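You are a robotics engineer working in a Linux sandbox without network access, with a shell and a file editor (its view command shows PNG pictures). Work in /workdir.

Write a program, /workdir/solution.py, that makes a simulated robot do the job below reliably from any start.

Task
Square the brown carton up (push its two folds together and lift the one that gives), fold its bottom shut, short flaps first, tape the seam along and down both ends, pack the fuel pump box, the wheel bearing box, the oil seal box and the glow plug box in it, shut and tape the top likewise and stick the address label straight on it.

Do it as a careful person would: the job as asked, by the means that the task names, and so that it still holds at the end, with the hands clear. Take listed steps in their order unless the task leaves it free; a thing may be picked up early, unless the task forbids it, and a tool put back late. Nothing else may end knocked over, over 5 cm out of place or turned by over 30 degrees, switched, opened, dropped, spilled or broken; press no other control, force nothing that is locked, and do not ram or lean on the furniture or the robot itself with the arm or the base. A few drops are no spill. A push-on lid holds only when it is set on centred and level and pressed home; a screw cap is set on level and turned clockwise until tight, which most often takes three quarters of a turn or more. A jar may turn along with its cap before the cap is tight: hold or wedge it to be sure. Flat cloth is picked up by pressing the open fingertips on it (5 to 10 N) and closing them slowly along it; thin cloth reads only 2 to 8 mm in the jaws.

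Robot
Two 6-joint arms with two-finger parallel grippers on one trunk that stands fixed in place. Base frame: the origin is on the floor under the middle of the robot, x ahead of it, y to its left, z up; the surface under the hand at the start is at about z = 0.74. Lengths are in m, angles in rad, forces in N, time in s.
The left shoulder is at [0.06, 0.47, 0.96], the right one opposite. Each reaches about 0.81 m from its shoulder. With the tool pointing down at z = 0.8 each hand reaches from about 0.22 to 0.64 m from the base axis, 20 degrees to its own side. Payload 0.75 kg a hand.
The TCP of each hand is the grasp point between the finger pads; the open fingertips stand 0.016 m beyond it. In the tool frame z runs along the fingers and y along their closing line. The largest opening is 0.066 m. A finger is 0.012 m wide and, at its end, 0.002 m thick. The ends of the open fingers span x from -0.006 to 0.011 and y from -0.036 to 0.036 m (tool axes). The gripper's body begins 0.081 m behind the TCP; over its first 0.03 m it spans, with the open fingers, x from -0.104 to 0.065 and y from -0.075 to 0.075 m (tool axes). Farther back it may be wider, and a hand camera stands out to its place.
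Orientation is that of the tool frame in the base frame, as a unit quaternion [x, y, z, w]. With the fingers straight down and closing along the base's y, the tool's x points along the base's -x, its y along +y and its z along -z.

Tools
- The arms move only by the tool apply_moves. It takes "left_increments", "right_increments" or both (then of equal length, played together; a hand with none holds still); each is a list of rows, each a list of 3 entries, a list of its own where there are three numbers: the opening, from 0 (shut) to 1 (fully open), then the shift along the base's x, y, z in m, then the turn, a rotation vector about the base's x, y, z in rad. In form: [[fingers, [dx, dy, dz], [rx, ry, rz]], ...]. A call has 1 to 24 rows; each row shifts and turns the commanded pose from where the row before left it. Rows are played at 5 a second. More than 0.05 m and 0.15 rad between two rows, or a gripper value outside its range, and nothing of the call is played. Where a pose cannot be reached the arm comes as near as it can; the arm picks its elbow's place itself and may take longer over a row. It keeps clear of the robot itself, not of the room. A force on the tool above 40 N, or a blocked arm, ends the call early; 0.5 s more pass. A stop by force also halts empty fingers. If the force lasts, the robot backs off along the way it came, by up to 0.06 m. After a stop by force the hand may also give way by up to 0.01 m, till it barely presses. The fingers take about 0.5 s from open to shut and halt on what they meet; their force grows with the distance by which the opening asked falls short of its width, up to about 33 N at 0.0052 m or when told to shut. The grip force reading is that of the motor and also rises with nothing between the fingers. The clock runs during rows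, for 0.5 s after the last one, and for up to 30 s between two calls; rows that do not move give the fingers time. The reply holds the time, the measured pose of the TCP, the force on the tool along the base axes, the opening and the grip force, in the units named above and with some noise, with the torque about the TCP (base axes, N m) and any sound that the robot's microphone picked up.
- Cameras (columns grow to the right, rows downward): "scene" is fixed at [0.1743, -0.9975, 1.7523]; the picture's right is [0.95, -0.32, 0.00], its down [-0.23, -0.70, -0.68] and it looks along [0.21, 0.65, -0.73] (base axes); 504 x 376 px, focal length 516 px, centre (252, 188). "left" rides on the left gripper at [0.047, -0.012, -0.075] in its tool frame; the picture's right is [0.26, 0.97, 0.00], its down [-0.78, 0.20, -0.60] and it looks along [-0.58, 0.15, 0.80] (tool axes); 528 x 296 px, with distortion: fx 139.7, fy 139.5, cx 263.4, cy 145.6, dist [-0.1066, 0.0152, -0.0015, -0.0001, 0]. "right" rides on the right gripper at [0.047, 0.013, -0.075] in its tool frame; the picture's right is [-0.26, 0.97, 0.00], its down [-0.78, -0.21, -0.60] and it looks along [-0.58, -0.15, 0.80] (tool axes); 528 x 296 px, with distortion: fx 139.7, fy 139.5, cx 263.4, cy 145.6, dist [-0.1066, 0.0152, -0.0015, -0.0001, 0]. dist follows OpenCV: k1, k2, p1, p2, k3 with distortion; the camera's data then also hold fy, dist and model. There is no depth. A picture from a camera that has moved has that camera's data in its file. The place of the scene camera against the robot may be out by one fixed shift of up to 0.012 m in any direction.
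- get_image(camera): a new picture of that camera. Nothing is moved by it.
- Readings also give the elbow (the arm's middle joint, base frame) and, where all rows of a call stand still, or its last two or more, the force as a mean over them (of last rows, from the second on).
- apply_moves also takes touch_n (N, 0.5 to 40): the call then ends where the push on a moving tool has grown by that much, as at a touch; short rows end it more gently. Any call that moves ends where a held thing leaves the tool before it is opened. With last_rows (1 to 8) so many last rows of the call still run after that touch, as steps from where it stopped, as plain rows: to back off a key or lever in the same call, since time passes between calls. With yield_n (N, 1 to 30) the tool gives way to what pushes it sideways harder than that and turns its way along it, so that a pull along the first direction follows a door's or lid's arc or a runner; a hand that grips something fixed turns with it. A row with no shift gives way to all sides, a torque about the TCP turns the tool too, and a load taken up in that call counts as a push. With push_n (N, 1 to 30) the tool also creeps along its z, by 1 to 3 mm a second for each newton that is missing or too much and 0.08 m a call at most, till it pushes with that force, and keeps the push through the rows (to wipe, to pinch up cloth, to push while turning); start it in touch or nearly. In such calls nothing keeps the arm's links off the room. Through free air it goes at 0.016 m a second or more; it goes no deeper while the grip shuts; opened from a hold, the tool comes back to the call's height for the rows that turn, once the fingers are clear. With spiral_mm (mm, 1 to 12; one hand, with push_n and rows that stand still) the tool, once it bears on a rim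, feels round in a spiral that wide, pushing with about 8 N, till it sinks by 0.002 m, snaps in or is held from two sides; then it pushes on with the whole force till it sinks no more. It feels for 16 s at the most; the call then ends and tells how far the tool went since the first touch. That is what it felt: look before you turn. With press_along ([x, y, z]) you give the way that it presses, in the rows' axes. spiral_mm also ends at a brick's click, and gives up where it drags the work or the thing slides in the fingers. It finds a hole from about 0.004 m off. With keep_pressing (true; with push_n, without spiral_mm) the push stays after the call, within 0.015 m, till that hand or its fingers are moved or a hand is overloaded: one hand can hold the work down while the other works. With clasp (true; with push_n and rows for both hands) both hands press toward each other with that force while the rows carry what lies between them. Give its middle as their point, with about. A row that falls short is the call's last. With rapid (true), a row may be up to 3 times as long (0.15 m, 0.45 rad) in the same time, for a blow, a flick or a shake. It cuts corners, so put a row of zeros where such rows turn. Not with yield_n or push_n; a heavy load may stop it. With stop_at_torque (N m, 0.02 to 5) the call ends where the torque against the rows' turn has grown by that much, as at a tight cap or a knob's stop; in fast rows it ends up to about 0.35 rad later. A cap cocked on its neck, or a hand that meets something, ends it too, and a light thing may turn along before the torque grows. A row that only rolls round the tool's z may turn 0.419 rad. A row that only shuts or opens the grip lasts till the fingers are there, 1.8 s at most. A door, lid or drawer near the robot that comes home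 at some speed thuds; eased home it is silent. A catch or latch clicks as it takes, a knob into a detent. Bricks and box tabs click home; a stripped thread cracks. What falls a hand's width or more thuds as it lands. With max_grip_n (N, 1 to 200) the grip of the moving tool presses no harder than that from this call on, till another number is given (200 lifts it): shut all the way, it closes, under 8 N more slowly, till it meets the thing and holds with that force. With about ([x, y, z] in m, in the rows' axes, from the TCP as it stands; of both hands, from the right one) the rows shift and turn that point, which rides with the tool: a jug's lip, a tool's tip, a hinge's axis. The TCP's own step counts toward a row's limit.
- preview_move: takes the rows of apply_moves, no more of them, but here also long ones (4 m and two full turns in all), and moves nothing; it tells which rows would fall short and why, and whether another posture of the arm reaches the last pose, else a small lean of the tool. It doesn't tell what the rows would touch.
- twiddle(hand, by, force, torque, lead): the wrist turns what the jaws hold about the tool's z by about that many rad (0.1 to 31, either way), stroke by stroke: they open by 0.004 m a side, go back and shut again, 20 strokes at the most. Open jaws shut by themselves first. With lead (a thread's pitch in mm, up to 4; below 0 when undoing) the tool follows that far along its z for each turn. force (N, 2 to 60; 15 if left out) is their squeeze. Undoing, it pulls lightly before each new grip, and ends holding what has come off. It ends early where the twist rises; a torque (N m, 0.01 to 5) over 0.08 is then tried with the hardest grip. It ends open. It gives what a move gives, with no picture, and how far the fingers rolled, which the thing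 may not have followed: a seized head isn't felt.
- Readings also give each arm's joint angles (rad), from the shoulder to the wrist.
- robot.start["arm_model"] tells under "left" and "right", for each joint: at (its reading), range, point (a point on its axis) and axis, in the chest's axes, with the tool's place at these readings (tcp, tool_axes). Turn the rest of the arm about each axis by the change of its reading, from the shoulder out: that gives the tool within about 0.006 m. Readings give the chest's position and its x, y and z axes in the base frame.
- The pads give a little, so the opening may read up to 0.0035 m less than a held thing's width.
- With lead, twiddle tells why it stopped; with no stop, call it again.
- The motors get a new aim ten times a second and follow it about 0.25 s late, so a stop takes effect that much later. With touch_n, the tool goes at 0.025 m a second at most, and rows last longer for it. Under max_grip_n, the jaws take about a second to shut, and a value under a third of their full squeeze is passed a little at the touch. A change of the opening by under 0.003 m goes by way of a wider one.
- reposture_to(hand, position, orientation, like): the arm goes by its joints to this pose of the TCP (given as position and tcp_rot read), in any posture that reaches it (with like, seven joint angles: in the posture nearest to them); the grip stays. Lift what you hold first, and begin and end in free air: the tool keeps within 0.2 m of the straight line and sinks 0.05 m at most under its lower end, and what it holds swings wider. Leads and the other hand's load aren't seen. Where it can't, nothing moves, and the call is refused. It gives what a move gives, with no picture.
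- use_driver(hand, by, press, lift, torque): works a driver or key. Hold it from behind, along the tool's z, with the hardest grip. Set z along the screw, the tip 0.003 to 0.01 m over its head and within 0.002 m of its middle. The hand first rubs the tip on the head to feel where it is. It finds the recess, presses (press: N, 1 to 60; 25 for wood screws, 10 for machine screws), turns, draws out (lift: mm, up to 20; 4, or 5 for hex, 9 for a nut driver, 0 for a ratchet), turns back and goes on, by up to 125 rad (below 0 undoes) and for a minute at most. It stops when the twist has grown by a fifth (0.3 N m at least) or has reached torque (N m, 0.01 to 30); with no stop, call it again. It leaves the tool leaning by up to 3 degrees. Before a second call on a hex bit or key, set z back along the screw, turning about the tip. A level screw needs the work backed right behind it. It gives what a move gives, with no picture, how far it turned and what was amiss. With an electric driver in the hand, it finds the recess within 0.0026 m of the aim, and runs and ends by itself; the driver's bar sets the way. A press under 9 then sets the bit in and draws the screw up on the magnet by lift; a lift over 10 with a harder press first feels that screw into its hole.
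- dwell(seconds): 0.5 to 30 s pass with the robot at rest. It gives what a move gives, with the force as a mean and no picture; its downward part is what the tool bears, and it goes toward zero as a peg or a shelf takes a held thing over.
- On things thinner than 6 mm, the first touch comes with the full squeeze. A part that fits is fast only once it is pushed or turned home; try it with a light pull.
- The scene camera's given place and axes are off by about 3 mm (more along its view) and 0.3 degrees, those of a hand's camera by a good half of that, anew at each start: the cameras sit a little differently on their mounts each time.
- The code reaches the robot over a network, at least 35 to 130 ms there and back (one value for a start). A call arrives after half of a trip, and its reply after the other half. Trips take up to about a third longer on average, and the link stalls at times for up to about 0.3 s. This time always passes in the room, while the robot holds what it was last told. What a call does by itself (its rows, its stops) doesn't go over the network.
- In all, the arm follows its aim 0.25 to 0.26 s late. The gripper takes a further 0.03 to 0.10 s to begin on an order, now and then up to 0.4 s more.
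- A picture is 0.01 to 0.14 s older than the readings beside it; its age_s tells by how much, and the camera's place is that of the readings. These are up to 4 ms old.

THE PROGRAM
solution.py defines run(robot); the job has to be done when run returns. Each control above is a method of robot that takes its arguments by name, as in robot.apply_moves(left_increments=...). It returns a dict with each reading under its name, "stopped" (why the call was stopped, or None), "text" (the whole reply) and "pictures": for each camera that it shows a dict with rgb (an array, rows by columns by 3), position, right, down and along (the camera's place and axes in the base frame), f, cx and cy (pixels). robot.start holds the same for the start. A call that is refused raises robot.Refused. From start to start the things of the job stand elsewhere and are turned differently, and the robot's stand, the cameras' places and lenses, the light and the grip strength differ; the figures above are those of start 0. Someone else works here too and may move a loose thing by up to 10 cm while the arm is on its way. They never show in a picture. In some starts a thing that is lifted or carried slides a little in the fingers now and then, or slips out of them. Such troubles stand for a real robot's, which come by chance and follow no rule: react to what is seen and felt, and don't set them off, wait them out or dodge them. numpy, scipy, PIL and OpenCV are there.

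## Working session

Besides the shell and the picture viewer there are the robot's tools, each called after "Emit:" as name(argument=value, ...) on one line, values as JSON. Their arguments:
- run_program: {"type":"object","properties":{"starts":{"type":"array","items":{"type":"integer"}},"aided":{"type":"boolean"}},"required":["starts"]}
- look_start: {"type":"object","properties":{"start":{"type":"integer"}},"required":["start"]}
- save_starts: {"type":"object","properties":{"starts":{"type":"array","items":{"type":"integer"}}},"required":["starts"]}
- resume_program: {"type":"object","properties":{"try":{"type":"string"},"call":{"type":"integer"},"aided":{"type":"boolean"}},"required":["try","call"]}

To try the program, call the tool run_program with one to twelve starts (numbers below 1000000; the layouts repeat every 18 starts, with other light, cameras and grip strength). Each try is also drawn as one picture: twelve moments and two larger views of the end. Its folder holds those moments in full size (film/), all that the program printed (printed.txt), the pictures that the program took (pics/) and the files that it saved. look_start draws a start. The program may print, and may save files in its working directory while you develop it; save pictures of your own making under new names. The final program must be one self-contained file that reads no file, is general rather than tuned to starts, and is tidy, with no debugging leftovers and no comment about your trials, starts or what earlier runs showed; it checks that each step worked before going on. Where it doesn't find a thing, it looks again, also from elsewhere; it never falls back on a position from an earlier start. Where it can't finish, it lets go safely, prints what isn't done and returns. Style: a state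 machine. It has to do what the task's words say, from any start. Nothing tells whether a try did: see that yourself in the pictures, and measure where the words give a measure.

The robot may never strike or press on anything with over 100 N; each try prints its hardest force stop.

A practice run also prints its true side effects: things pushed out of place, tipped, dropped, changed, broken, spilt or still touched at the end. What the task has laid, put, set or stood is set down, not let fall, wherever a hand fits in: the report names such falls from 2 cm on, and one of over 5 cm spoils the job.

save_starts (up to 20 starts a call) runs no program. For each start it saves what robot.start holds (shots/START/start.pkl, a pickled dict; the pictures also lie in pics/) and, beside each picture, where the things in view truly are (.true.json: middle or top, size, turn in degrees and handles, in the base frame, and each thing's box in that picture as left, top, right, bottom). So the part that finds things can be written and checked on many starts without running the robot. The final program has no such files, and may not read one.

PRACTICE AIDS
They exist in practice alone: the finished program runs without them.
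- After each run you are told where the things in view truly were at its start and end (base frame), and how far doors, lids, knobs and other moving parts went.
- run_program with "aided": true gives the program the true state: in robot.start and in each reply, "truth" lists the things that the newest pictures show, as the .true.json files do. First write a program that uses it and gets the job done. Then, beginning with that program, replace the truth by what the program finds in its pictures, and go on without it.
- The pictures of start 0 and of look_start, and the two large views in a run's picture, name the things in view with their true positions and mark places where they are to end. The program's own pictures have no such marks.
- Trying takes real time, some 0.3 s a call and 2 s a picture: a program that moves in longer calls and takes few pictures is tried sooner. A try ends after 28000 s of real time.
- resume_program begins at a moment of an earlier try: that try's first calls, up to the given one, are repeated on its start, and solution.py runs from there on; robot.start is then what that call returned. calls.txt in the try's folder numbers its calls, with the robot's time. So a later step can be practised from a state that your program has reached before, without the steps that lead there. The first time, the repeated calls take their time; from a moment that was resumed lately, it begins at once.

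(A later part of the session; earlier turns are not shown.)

```bash
cd /workdir; ls; ls dev; wc -l dev/*.py; cat dev/kin.py; cat dev/lib1.py
```

```text
__pycache__
dev
pics
runs
shots
solution.py
start0
v
cam.py
dry.py
e1.py
e2.py
e3.py
e4.py
e5.py
e6.py
e7.py
e8.py
f1.py
f2.py
f3.py
g1.py
g2.py
g3.py
g4.py
g5.py
g6.py
g7.py
kin.py
last.sh
layouts.py
lib0.py
lib1.py
mk.sh
off.py
pnp.py
resume.txt
s1.py
s2.py
s3.py
show.sh
tile.py
vis0.py
   28 dev/cam.py
   35 dev/dry.py
   17 dev/e1.py
   19 dev/e2.py
   20 dev/e3.py
   20 dev/e4.py
   18 dev/e5.py
   13 dev/e6.py
   19 dev/e7.py
   24 dev/e8.py
   33 dev/f1.py
   11 dev/f2.py
   17 dev/f3.py
   42 dev/g1.py
   15 dev/g2.py
   21 dev/g3.py
   14 dev/g4.py
   15 dev/g5.py
   37 dev/g6.py
   63 dev/g7.py
   44 dev/kin.py
   21 dev/layouts.py
  128 dev/lib0.py
  176 dev/lib1.py
   18 dev/off.py
   46 dev/pnp.py
   35 dev/s1.py
   47 dev/s2.py
   19 dev/s3.py
   18 dev/tile.py
   44 dev/vis0.py
 1077 total
import numpy as np
from scipy.spatial.transform import Rotation as Rot
SIGN={'left':-1.0,'right':1.0}
SH={'left':np.array([0.06,0.47,0.96]),'right':np.array([0.06,-0.47,0.96])}
UP=np.hypot(0.3,0.06); OFF=np.arctan2(0.06,0.3); FORE=0.3; HAND=0.2
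LIM=np.array([[-3.054,3.054],[-1.815,1.2217],[0.035,3.106],[-3.054,3.054],[-1.8326,2.199],[-3.054,3.054]])
def Rz(a):
    c,s=np.cos(a),np.sin(a); return np.array([[c,-s,0],[s,c,0],[0,0,1.]])
def Ry(a):
    c,s=np.cos(a),np.sin(a); return np.array([[c,0,s],[0,1.,0],[-s,0,c]])
def Rx(a):
    c,s=np.cos(a),np.sin(a); return np.array([[1.,0,0],[0,c,-s],[0,s,c]])
def six(q):
    q=np.asarray(q,float)
    return q if len(q)==6 else q[[0,1,3,4,5,6]]
def fk(side,q,full=False):
    q=six(q); s=SIGN[side]
    R0=Rz(s*q[0]); e=SH[side]+R0@Ry(q[1]+OFF)@[0,0,UP]
    R1=R0@Ry(q[1]+q[2]); w=e+R1@[0,0,FORE]
    R=R1@Rz(s*q[3])@Ry(q[4])@Rz(s*q[5])
    p=w+R@[0,0,HAND]
    return (p,R,e,w) if full else (p,R)
def ik(side,p,R,margin=0.0):
    s=SIGN[side]; w=np.asarray(p)-R[:,2]*HAND-SH[side]
    az=np.arctan2(w[1],w[0]); r=np.hypot(w[0],w[1]); d=np.linalg.norm(w)
    c=(d*d-UP*UP-FORE*FORE)/(2*UP*FORE)
    if abs(c)>1: return []
    b=np.arccos(c); a=np.arctan2(r,w[2])-np.arctan2(FORE*np.sin(b),UP+FORE*np.cos(b))
    q1=a-OFF; q2=b+OFF
    M=(Rz(az)@Ry(q1+q2)).T@R
    out=[]
    for sg in (1,-1):
        q4=sg*np.arccos(np.clip(M[2,2],-1,1))
        q3=np.arctan2(sg*M[1,2],sg*M[0,2]); q5=np.arctan2(sg*M[2,1],-sg*M[2,0])
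        q=np.array([s*az,q1,q2,s*q3,q4,s*q5])
        if np.all(q>=LIM[:,0]+margin) and np.all(q<=LIM[:,1]-margin): out.append(q)
    return out
if __name__=='__main__':
    import pickle
    for i in range(0,18,3):
        st=pickle.load(open(f'../shots/{i}/start.pkl','rb'))
        for sd in ('left','right'):
            q=st[sd+'_joint angles']; p,R=fk(sd,q)
            print(i,sd,np.round(p-st[sd+'_position'],4),np.round(Rot.from_matrix(R.T@Rot.from_quat(st[sd+'_tcp_rot']).as_matrix()).as_rotvec(),3),np.round(ik(sd,p,R)[0]-six(q),4))
import time, pickle, cv2, re, glob, builtins, os
from scipy.optimize import least_squares
_LOG=open('log.txt','w')
def print(*a,**k): builtins.print(*a,file=_LOG,flush=True,**k)
DOWN=np.array([[-1.,0,0],[0,1,0],[0,0,-1]]); X,Y,Z=np.eye(3); rad=np.radians; deg=np.degrees
def V(*a): return np.array(a,float)
def rv(R): return Rot.from_matrix(R).as_rotvec()
def mat(v): return Rot.from_rotvec(v).as_matrix()
def unit(v):
    v=np.asarray(v,float); return v/np.linalg.norm(v)
def frame(z,y):
    z=unit(z); y=np.asarray(y,float); y=unit(y-z*(y@z)); return np.column_stack([np.cross(y,z),y,z])
def fm(v,d=0): return '('+','.join(f'{x:.{d}f}' for x in v)+')'
def mm(v): return fm(np.asarray(v)*1000)
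def tool(az,tilt,roll=0.0): return Rz(rad(az))@Ry(-rad(tilt))@DOWN@Rz(rad(roll))
def hdir(az): return V(np.cos(rad(az)),np.sin(rad(az)),0)
def tip(p,R): return np.asarray(p,float)-R[:,2]*0.016
def low(p,R,g=1.0):
    y=R[:,1]*(1 if R[2,1]<0 else -1)
    return np.asarray(p,float)-R[:,2]*0.016-y*0.033*g
def ik_near(side,p,R,q0):
    s=SIGN[side]; w=np.asarray(p)-R[:,2]*HAND-SH[side]
    az=np.arctan2(w[1],w[0]); r=np.hypot(w[0],w[1]); d=np.linalg.norm(w)
    c=(d*d-UP*UP-FORE*FORE)/(2*UP*FORE)
    if abs(c)>1: return None
    b=np.arccos(c); a=np.arctan2(r,w[2])-np.arctan2(FORE*np.sin(b),UP+FORE*np.cos(b))
    q1=a-OFF; q2=b+OFF
    M=(Rz(az)@Ry(q1+q2)).T@R
    best=None
    for sg in (1,-1):
        q4=sg*np.arccos(np.clip(M[2,2],-1,1))
        q3=np.arctan2(sg*M[1,2],sg*M[0,2]); q5=np.arctan2(sg*M[2,1],-sg*M[2,0])
        q=np.array([s*az,q1,q2,s*q3,q4,s*q5]); q=q0+(q-q0+np.pi)%(2*np.pi)-np.pi
        if best is None or np.abs(q-q0).sum()<np.abs(best-q0).sum(): best=q
    return best
def margin(q): return min((q-LIM[:,0]).min(),(LIM[:,1]-q).min(),abs(q[4]),q[2]-OFF)
def follow(side,q,poses):
    """least margin along straight moves through poses, and the last joints"""
    m=9.0; p0,R0=fk(side,q)
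    for p1,R1,*_ in poses:
        dr=rv(R1@R0.T); n=int(max(1,np.linalg.norm(p1-p0)/0.02,np.linalg.norm(dr)/0.06))
        for i in range(1,n+1):
            q2=ik_near(side,p0+(p1-p0)*i/n,mat(dr*i/n)@R0,q)
            if q2 is None: return -1.0,q
            if np.abs(q2-q).max()>0.6: return -2.0,q2
            q=q2; m=min(m,margin(q))
            if m<0: return m,q
        p0,R0=p1,R1
    return m,q
class Bot:
    def __init__(s,robot):
        s.r=robot; s.last=robot.start; s.n=0; s.quiet=False; s.ctx={}
        s.cmd={h:list(s.meas(h)) for h in ('left','right')}
        s.grip={h:min(1.0,s.last[h+'_gripper_width']/0.066) for h in ('left','right')}
        s.hist=[]
        if os.path.exists('/workdir/dev/resume.txt'):
            t,n=open('/workdir/dev/resume.txt').read().split(); s.n=int(n)
            s.hist=[h for h in pickle.load(open(f'/workdir/runs/{t}/states.pkl','rb')) if h[0]<=s.n]
            _,s.cmd,s.grip,s.ctx,s.last=pickle.loads(pickle.dumps(s.hist[-1]))
    def save(s):
        s.hist.append(pickle.loads(pickle.dumps((s.n,s.cmd,s.grip,s.ctx,{k:v for k,v in s.last.items() if k not in('pictures','truth')}))))
        pickle.dump(s.hist,open('states.pkl','wb'))
    def mark(s,name): s.save(); print(f'=== {name} at call {s.n}')
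    def meas(s,h): return np.array(s.last[h+'_position']),Rot.from_quat(s.last[h+'_tcp_rot']).as_matrix()
    def q(s,h): return six(s.last[h+'_joint angles'])
    def F(s,h): return np.array(s.last[h+'_contact_force'])
    def width(s,h): return s.last[h+'_gripper_width']
    def move(s,step=0.04,turn=0.14,tag='',hold=0,**kw):
        """each hand: one target (p,R,g) or a list of them"""
        tg={h:kw.pop(h) for h in ('left','right') if h in kw}
        for h in tg:
            out=[]; cur=[*s.cmd[h],s.grip[h]]
            for t in (tg[h] if isinstance(tg[h],list) else [tg[h]]):
                t=list(t)+[None]*2; cur=[c if v is None else (np.asarray(v,float) if i<2 else v) for i,(c,v) in enumerate(zip(cur,t))]; out.append(cur)
            tg[h]=out
            m,q=follow(h,s.q(h),out)
            if m<0.05: print('   PATH',tag,h,round(m,2),fm(q,2))
        k=max(len(t) for t in tg.values()); rows={h:[] for h in tg}; prev={h:[*s.cmd[h],s.grip[h]] for h in tg}
        for j in range(k):
            nx={h:t[min(j,len(t)-1)] for h,t in tg.items()}
            d={h:(nx[h][0]-prev[h][0],rv(nx[h][1]@prev[h][1].T)) for h in tg}
            n=int(max(max(1,np.ceil(np.linalg.norm(a)/step),np.ceil(np.linalg.norm(b)/turn)) for a,b in d.values()))
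            for h in tg: rows[h]+=[[float(prev[h][2]+(nx[h][2]-prev[h][2])*(i+1)/n),(d[h][0]/n).tolist(),(d[h][1]/n).tolist()] for i in range(n)]
            prev=nx
        for h in tg: rows[h]+=[[float(prev[h][2]),[0,0,0],[0,0,0]]]*hold
        for i in range(0,len(rows[h]),24):
            s.last=s.r.apply_moves(**{h+'_increments':rows[h][i:i+24] for h in tg},**kw)
            s.n+=1; s.notes()
            if s.last['stopped']: break
        for h,t in prev.items():
            s.cmd[h]=[t[0],t[1]]; s.grip[h]=t[2]
            p,R=s.meas(h)
            if not s.quiet: print(f"{tag} #{s.n} {h[0]} {mm(p)} e{mm(p-t[0])} r{fm(deg(rv(R@t[1].T)))} F{fm(s.F(h))} w{s.width(h)*1000:.1f} {s.last['stopped'] or ''}")
            if s.last['stopped'] or any(k.startswith(h+' hand out of reach') for k in s.last): s.cmd[h]=[p,R]
        s.save()
        if any('out of reach' in k for k in s.last): raise RuntimeError('short')
        return s.last
    def by(s,h,d,g=None,**kw): return s.move(**{h:(s.cmd[h][0]+d,None,g)},**kw)
    def notes(s):
        for l in s.last['text'].split('\n'):
            if not re.match(r"(time_s|left_|right_|chest |(left|right) joints allow)",l): print('      NOTE',l[:200])
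    def pic(s,c):
        r=s.r.get_image(camera=c); s.n+=1; s.save()
        pickle.dump((c,r['pictures'][c],r.get('truth'),{k:v for k,v in s.last.items() if k not in('pictures','truth')}),open(f'p{s.n:04d}.pkl','wb'))
        return r
    def goto(s,h,poses,g=None,tag=''):
        """joint move to poses[0] in a posture from which the rest can be followed"""
        p,R=poses[0][:2]
        c=[(min(follow(h,q,poses[1:])[0],margin(q),0.4)-0.01*np.abs(q-s.q(h)).sum(),q) for q in ik(h,p,R)]
        if not c: print('   NO IK',h,mm(p)); raise RuntimeError('no ik')
        m,q=max(c,key=lambda t:t[0])
        s.last=s.r.reposture_to(hand=h,position=[float(v) for v in p],orientation=Rot.from_matrix(R).as_quat().tolist(),like=np.insert(q,2,0).tolist()); s.n+=1; s.notes()
        s.cmd[h]=[np.asarray(p,float),R]; s.save()
        print(f"{tag} #{s.n} {h[0]} J {mm(s.meas(h)[0])} e{mm(s.meas(h)[0]-p)} q{fm(s.q(h),2)} margin {m:.2f}")
        if g is not None and g!=s.grip[h]: s.move(**{h:(None,None,g)})
    def settle(s,n=4,tol=0.001,tag='',**tg):
        """drive the measured pose to the target"""
        qt,s.quiet=s.quiet,True
        for i in range(n):
            e={h:(t[0]-s.meas(h)[0],rv(t[1]@s.meas(h)[1].T)) for h,t in tg.items()}
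            if all(np.abs(a).max()<tol and np.abs(b).max()<0.02 for a,b in e.values()): break
            s.move(**{h:(s.cmd[h][0]+a*0.8,mat(b*0.5)@s.cmd[h][1]) for h,(a,b) in e.items()})
        s.quiet=qt
        for h,t in tg.items(): print(f"{tag} #{s.n} {h[0]} settled {i} off{mm(s.meas(h)[0]-t[0])} r{fm(deg(rv(s.meas(h)[1]@t[1].T)))} F{fm(s.F(h))}")
    def feel(s,h,d=-Z,step=0.004,lim=6.0,n=20):
        qt,s.quiet=s.quiet,True
        for i in range(n):
            s.by(h,d*step)
            if -s.F(h)@d>lim: break
        s.quiet=qt; print(f'feel #{s.n}',h,mm(s.meas(h)[0]),'e',mm(s.meas(h)[0]-s.cmd[h][0]),fm(s.F(h)))
LONG,SHORT,T,FLAP=0.22,0.15,0.0035,0.076
WALLS=('front','right','back','left'); HALF={'front':0.0505,'back':0.0505,'left':0.047,'right':0.047}
class Carton:
    """o: middle; R: columns u (A to B), n, w (toward the bottom flaps)"""
    def __init__(s,o,R,th,fl=None): s.o,s.R,s.th,s.fl=o,R,th,fl or {}
    def corner(s,k,w=0.0):
        e=V(np.cos(rad(s.th)),np.sin(rad(s.th)),0)*SHORT/2; a=X*LONG/2
        return s.o+s.R@([-a-e,a-e,a+e,-a+e]['ABCD'.index(k) if isinstance(k,str) else k%4]+Z*w)
    def wall(s,n):
        i=WALLS.index(n); P,Q=s.corner(i),s.corner(i+1); e=unit(Q-P); out=np.cross(e,s.R[:,2])
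        return (P+Q)/2+out*T/2,e,out
    def flap(s,n,end,r=FLAP,a=None,along=0.0):
        c,e,out=s.wall(n); w=s.R[:,2]*(1 if end=='bottom' else -1); a=rad(s.fl.get((n,end),0.0) if a is None else a)
        return c+w*HALF[n]+(w*np.cos(a)-out*np.sin(a))*r+e*along
def truth(b,tag='',cams=('scene',)):
    d={}
    for c in cams: d.update({t['name']:t for t in b.pic(c).get('truth',[])})
    b.things=d; old=b.ctx.get('c'); fl=dict(old[3]) if old else {}; th=old[2] if old else 2.0
    parts=[]
    for n,t in d.items():
        w=n.split()
        if n=='brown carton': parts.append(('front',None,t))
        elif n.startswith('brown carton') and 'now' in t:
            if w[3]=='wall': parts.append((w[2],None,t)); th=180-t['now'] if w[2]=='back' else t['now']
            else: parts.append((w[2],w[3],t)); fl[w[2],w[3]]=t['now']
    if not parts: print('   no carton seen'); return Carton(*old) if old else None
    def res(x):
        c=Carton(x[:3],mat(x[3:]),th,fl); r=[]
        for n,end,t in parts:
            r+=list((c.wall(n)[0] if end is None else c.flap(n,end,FLAP/2))-t['centre'])
        return r
    best=min((least_squares(res,np.r_[parts[0][2]['centre'],rv(R0)]) for R0 in ([old[1]] if old else [])+[np.column_stack([-Y,Z,-X]),np.column_stack([-Y,X,Z])]),key=lambda r:r.cost)
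    c=Carton(best.x[:3],mat(best.x[3:]),th,fl); b.ctx['c']=(c.o,c.R,th,fl); b.save()
    print(f"   TRUTH {tag} #{b.n} o{mm(c.o)} u{fm(c.R[:,0],2)} az{deg(np.arctan2(c.R[1,0],c.R[0,0])):.0f} w{fm(c.R[:,2],2)} th={th:.1f} "+' '.join(f'{n[0]}{e[0]}={a:.0f}' for (n,e),a in sorted(fl.items()) if abs(a)>0.7)+f' [{len(parts)} {np.abs(best.fun).max()*1000:.0f}]')
    return c
def axes(al,inc):
    u=hdir(al); ax=hdir(al+90); w=-ax*np.cos(rad(inc))+Z*np.sin(rad(inc)); return np.column_stack([u,np.cross(w,u),w])
def flaphand(A,psi,cam=-1):
    u,n,w=A.T; z=-w*np.cos(rad(psi))-u*np.sin(rad(psi)); R=frame(z,n)
    return R if R[:,0]@u*cam>0 else frame(z,-n)
def azim(v): return deg(np.arctan2(v[1],v[0]))

DQ={'left':rad([1.8,1.0,-0.8,-3.9,-0.7,-0.1]),'right':rad([0.5,0.5,-0.6,-0.5,-0.8,-1.8])}
def cmdpose(h,p,R,q):
    q=ik_near(h,p,R,q); return fk(h,q-DQ[h])
def truepose(b,h): return fk(h,b.q(h)+DQ[h])
```

```bash
cd /workdir/dev; cat vis0.py pnp.py; cat mk.sh show.sh last.sh tile.py
```

```text
import numpy as np, cv2
from scipy.spatial.transform import Rotation as Rot
class Shot:
    def __init__(s,d):
        s.p=np.array(d['position'],float); s.R=np.column_stack([d['right'],d['down'],d['along']]).astype(float)
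        s.K=np.array([[d['f'],0,d['cx']],[0,d.get('fy',d['f']),d['cy']],[0,0,1.]]); s.dist=np.array(d.get('dist',[0]*5),float)
        s.rgb=np.asarray(d['rgb']); s.h,s.w=s.rgb.shape[:2]
        s.log=np.log(cv2.GaussianBlur(s.rgb.astype(np.float32),(0,0),0.7)+20)
    def proj(s,P):
        c=(np.asarray(P,float)-s.p)@s.R; z=np.maximum(c[...,2],1e-4); x=c[...,0]/z; y=c[...,1]/z; r2=np.minimum(x*x+y*y,30); k1,k2,p1,p2,_=s.dist
        g=1+k1*r2+k2*r2*r2
        return np.stack([(x*g+2*p1*x*y+p2*(r2+2*x*x))*s.K[0,0]+s.K[0,2]-0.5*0,(y*g+p1*(r2+2*y*y)+2*p2*x*y)*s.K[1,1]+s.K[1,2]],-1)
    def at(s,im,uv):
        uv=np.asarray(uv,np.float32); f=uv.reshape(-1,uv.shape[-2],2)
        o=cv2.remap(im,f[...,0],f[...,1],cv2.INTER_LINEAR,borderMode=cv2.BORDER_REPLICATE)
        return o.reshape(uv.shape[:-1]+im.shape[2:])
def hidden(eye,P,quads,gap=0.004):
    """quads: (n,3,3): corner, side a, side b"""
    o,a,b=quads[:,0],quads[:,1],quads[:,2]; n=np.cross(a,b); d=P-eye
    den=d@n.T; t=((o-eye)*n).sum(1)/np.where(np.abs(den)<1e-12,1e-12,den)
    H=eye+t[...,None]*d[:,None]-o; nn=(n*n).sum(1)
    u=(np.cross(H,b)*n).sum(2)/nn; v=(np.cross(a,H)*n).sum(2)/nn
    return ((t>0)&(t<1-gap/np.linalg.norm(d,axis=1)[:,None])&(u>0)&(u<1)&(v>0)&(v<1)).any(1)
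def cuboid(c,size,R):
    A=R*np.asarray(size); o=c-A.sum(1)/2; Q=[];E=[]
    for i in range(3):
        a,b,h=A[:,i],A[:,(i+1)%3],A[:,(i+2)%3]
        Q+=[(o,a,b),(o+h,a,b)]; E+=[(p,p+a) for p in (o,o+b,o+h,o+b+h)]
    return Q,E
def samples(sh,E,Q,step=4):
    P=[];D=[]
    for a,b in E:
        n=int(np.clip(np.linalg.norm(sh.proj(a)-sh.proj(b))/step,2,40)); t=(np.arange(n)+0.5)/n
        P+=list(a+np.outer(t,b-a)); D+=[(b-a)/np.linalg.norm(b-a)]*n
    P,D=np.array(P),np.array(D); uv=sh.proj(P)
    ok=~hidden(sh.p,P,np.array(Q))&(uv>4).all(1)&(uv<[sh.w-5,sh.h-5]).all(1)&((P-sh.p)@sh.R[:,2]>0.02)
    return P[ok],D[ok]
def normals(sh,P,D):
    uv=sh.proj(P); t=sh.proj(P+D*0.002)-uv; t/=np.linalg.norm(t,axis=-1,keepdims=True)+1e-9
    return uv,np.stack([-t[...,1],t[...,0]],-1)
def profile(sh,uv,n,reach):
    k=np.arange(-reach-1,reach+1.01,0.5); t=n[:,::-1]*[1,-1]
    p=sum(sh.at(sh.log,uv[:,None]+n[:,None]*k[:,None]+t[:,None]*j) for j in (-1.5,0,1.5))/3
    return k[2:-2],np.linalg.norm(p[:,4:]-p[:,:-4],axis=2)
exec(open('/workdir/dev/off.py').read())
from vis0 import *
def model(things):
    Q=[];E=[]; d={t['name']:t for t in things}
    for n,t in d.items():
        if n.endswith('box'): q,e=cuboid(np.array(t['centre']),t['size'],Rz(rad(t['yaw']))); Q+=q;E+=e
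        if n=='address label': q,e=cuboid(np.array(t['centre']),[0.076,0.114,0.0005],Rz(rad(t['yaw']))); Q+=q;E+=e[:2]+e[4:5]+e[6:7]
    t=d['brown carton']; R=Rz(rad(t['yaw'])); c=np.array(t['centre'])+R@V(0.075,0,0.003)
    q,e=cuboid(c,[0.374,0.253,0.0005],R); Q+=q;E+=e[:2]+e[4:5]+e[6:7]
    return Q,E
def solve(pic,Q,E):
    sh=Shot(pic); p0,R0=sh.p.copy(),sh.R.copy(); P,D=samples(sh,E,Q)
    dark=cv2.dilate((sh.rgb.max(2)<45).astype(np.uint8),np.ones((5,5))).astype(np.float32)
    def setx(x): sh.p=p0+x[:3]; sh.R=mat(x[3:])@R0
    gx,gy=cv2.Sobel(sh.log,-1,1,0)/4,cv2.Sobel(sh.log,-1,0,1)/4
    M=np.stack([cv2.GaussianBlur(cv2.dilate(np.tanh(np.linalg.norm(gx*np.cos(a)+gy*np.sin(a),axis=2)/0.4)*(1-dark),np.ones((3,3))),(0,0),1.0) for a in np.arange(8)*np.pi/8])
    uv,n=normals(sh,P,D); k=np.round(np.arctan2(n[:,1],n[:,0])/np.pi*8).astype(int)%8
    rng=np.random.default_rng(0); mu=np.zeros(6); sg=np.r_[[0.005]*3,[0.05]*3]
    def score(xs):
        Rs=Rot.from_rotvec(xs[:,3:]).as_matrix(); Pw=np.einsum('nji,nmj->nmi',Rs,P[None]-p0-xs[:,None,:3])+p0
        u=np.round(sh.proj(Pw)).astype(int); return M[k,np.clip(u[...,1],0,sh.h-1),np.clip(u[...,0],0,sh.w-1)].mean(1)
    xs=rng.normal(size=(6000,6))*sg
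    for it in range(6):
        sc=score(xs); top=xs[np.argsort(-sc)[:30]]; xs=np.vstack([top,np.repeat(top,40,0)+rng.normal(size=(1200,6))*sg*0.3*0.7**it])
    x=top[0]
    for it in range(8):
        setx(x); P,D=samples(sh,E,Q,3); uv,n=normals(sh,P,D); kk,g=profile(sh,uv,n,3 if it<4 else 2)
        j=(g*np.exp(-(kk/4)**2)).argmax(1); w=np.clip(g.max(1)/0.3,0,1)*(1-sh.at(dark,uv)); tgt=uv+n*kk[j][:,None]
        def res(x): setx(x); return np.r_[((sh.proj(P)-tgt)*n).sum(1)*w,x[:3]/0.01]
        s=least_squares(res,x,loss='cauchy',f_scale=0.6,x_scale=sg); x=s.x
    setx(x); im=cv2.resize(sh.rgb[...,::-1],None,fx=2,fy=2)
    for u in sh.proj(P): cv2.circle(im,tuple(np.round(u*2+0.5).astype(int)),1,(0,255,0),-1)
    return x,np.median(np.abs(s.fun[:-3][w>0.5])),(w>0.5).sum(),im
if __name__=='__main__':
  out=[]
  for run in sys.argv[1:]:
    print(run); F=[pickle.load(open(f,'rb')) for f in sorted(glob.glob(f'/workdir/runs/{run}/p0*.pkl'))]
    Q,E=model([t for f in F for t in f[2]])
    for i,(h,pic,th,rd) in enumerate(F):
        x,e,n,im=solve(pic,Q,E); cv2.imwrite(f'/tmp/{run}_{i:02d}.png',im)
        if h=='scene': print('scene',mm(x[:3]),fm(deg(x[3:]),2),round(e,2)); continue
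        p=np.array(rd[h+'_position']); R=Rot.from_quat(rd[h+'_tcp_rot']).as_matrix(); cp=np.array(pic['position'])
        tp=cp+x[:3]+mat(x[3:])@(p-cp)-p; w=p-R[:,2]*0.2; wp=cp+x[:3]+mat(x[3:])@(w-cp)-w
        print(i,h[0],fm(six(rd[h+'_joint angles']),1),'tcp',mm(tp),'wr',mm(wp),'rot',fm(deg(x[3:]),1),'tool',fm(deg(R.T@x[3:]),1),f'{e:.2f} {n}')
        out.append((run,h,rd,pic['position'],x,e,n))
  pickle.dump(out,open('/tmp/pnp.pkl','wb'))
#!/bin/bash
# mk.sh exp.py [try call]
cd /workdir/dev
(sed '/^if __name__/,$d' kin.py; cat lib1.py; cat $1) > ../solution.py
if [ -n "$2" ]; then echo "$2 $3" > resume.txt; else rm -f resume.txt; fi
python3 -m py_compile ../solution.py
#!/bin/bash
cat $(/workdir/dev/last.sh)/log.txt | cut -c1-${2:-170} | tail -n ${1:-80}; tail -n 4 $(/workdir/dev/last.sh)/printed.txt | cut -c1-200
#!/bin/bash
# prints the newest run folder
ls -d /workdir/runs/* | tail -1
#!/usr/bin/env python3
import sys,cv2,numpy as np,os
# tile.py out cols scale files...
out,cols,sc=sys.argv[1],int(sys.argv[2]),float(sys.argv[3])
ims=[]
for f in sys.argv[4:]:
    crop=None
    if '@' in f: f,c=f.split('@'); crop=list(map(int,c.split(',')))
    im=cv2.imread(f)
    if crop: im=im[crop[1]:crop[3],crop[0]:crop[2]]
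    im=cv2.resize(im,None,fx=sc,fy=sc,interpolation=cv2.INTER_CUBIC if sc>1 else cv2.INTER_AREA)
    cv2.putText(im,os.path.basename(f)[:-4],(3,14),0,0.5,(0,255,255),1)
    ims.append(im)
h=max(i.shape[0] for i in ims); w=max(i.shape[1] for i in ims)
rows=(len(ims)+cols-1)//cols
g=np.zeros((rows*h,cols*w,3),np.uint8)
for k,im in enumerate(ims): g[k//cols*h:k//cols*h+im.shape[0],k%cols*w:k%cols*w+im.shape[1]]=im
cv2.imwrite('/workdir/v/'+out+'.png',g)
```

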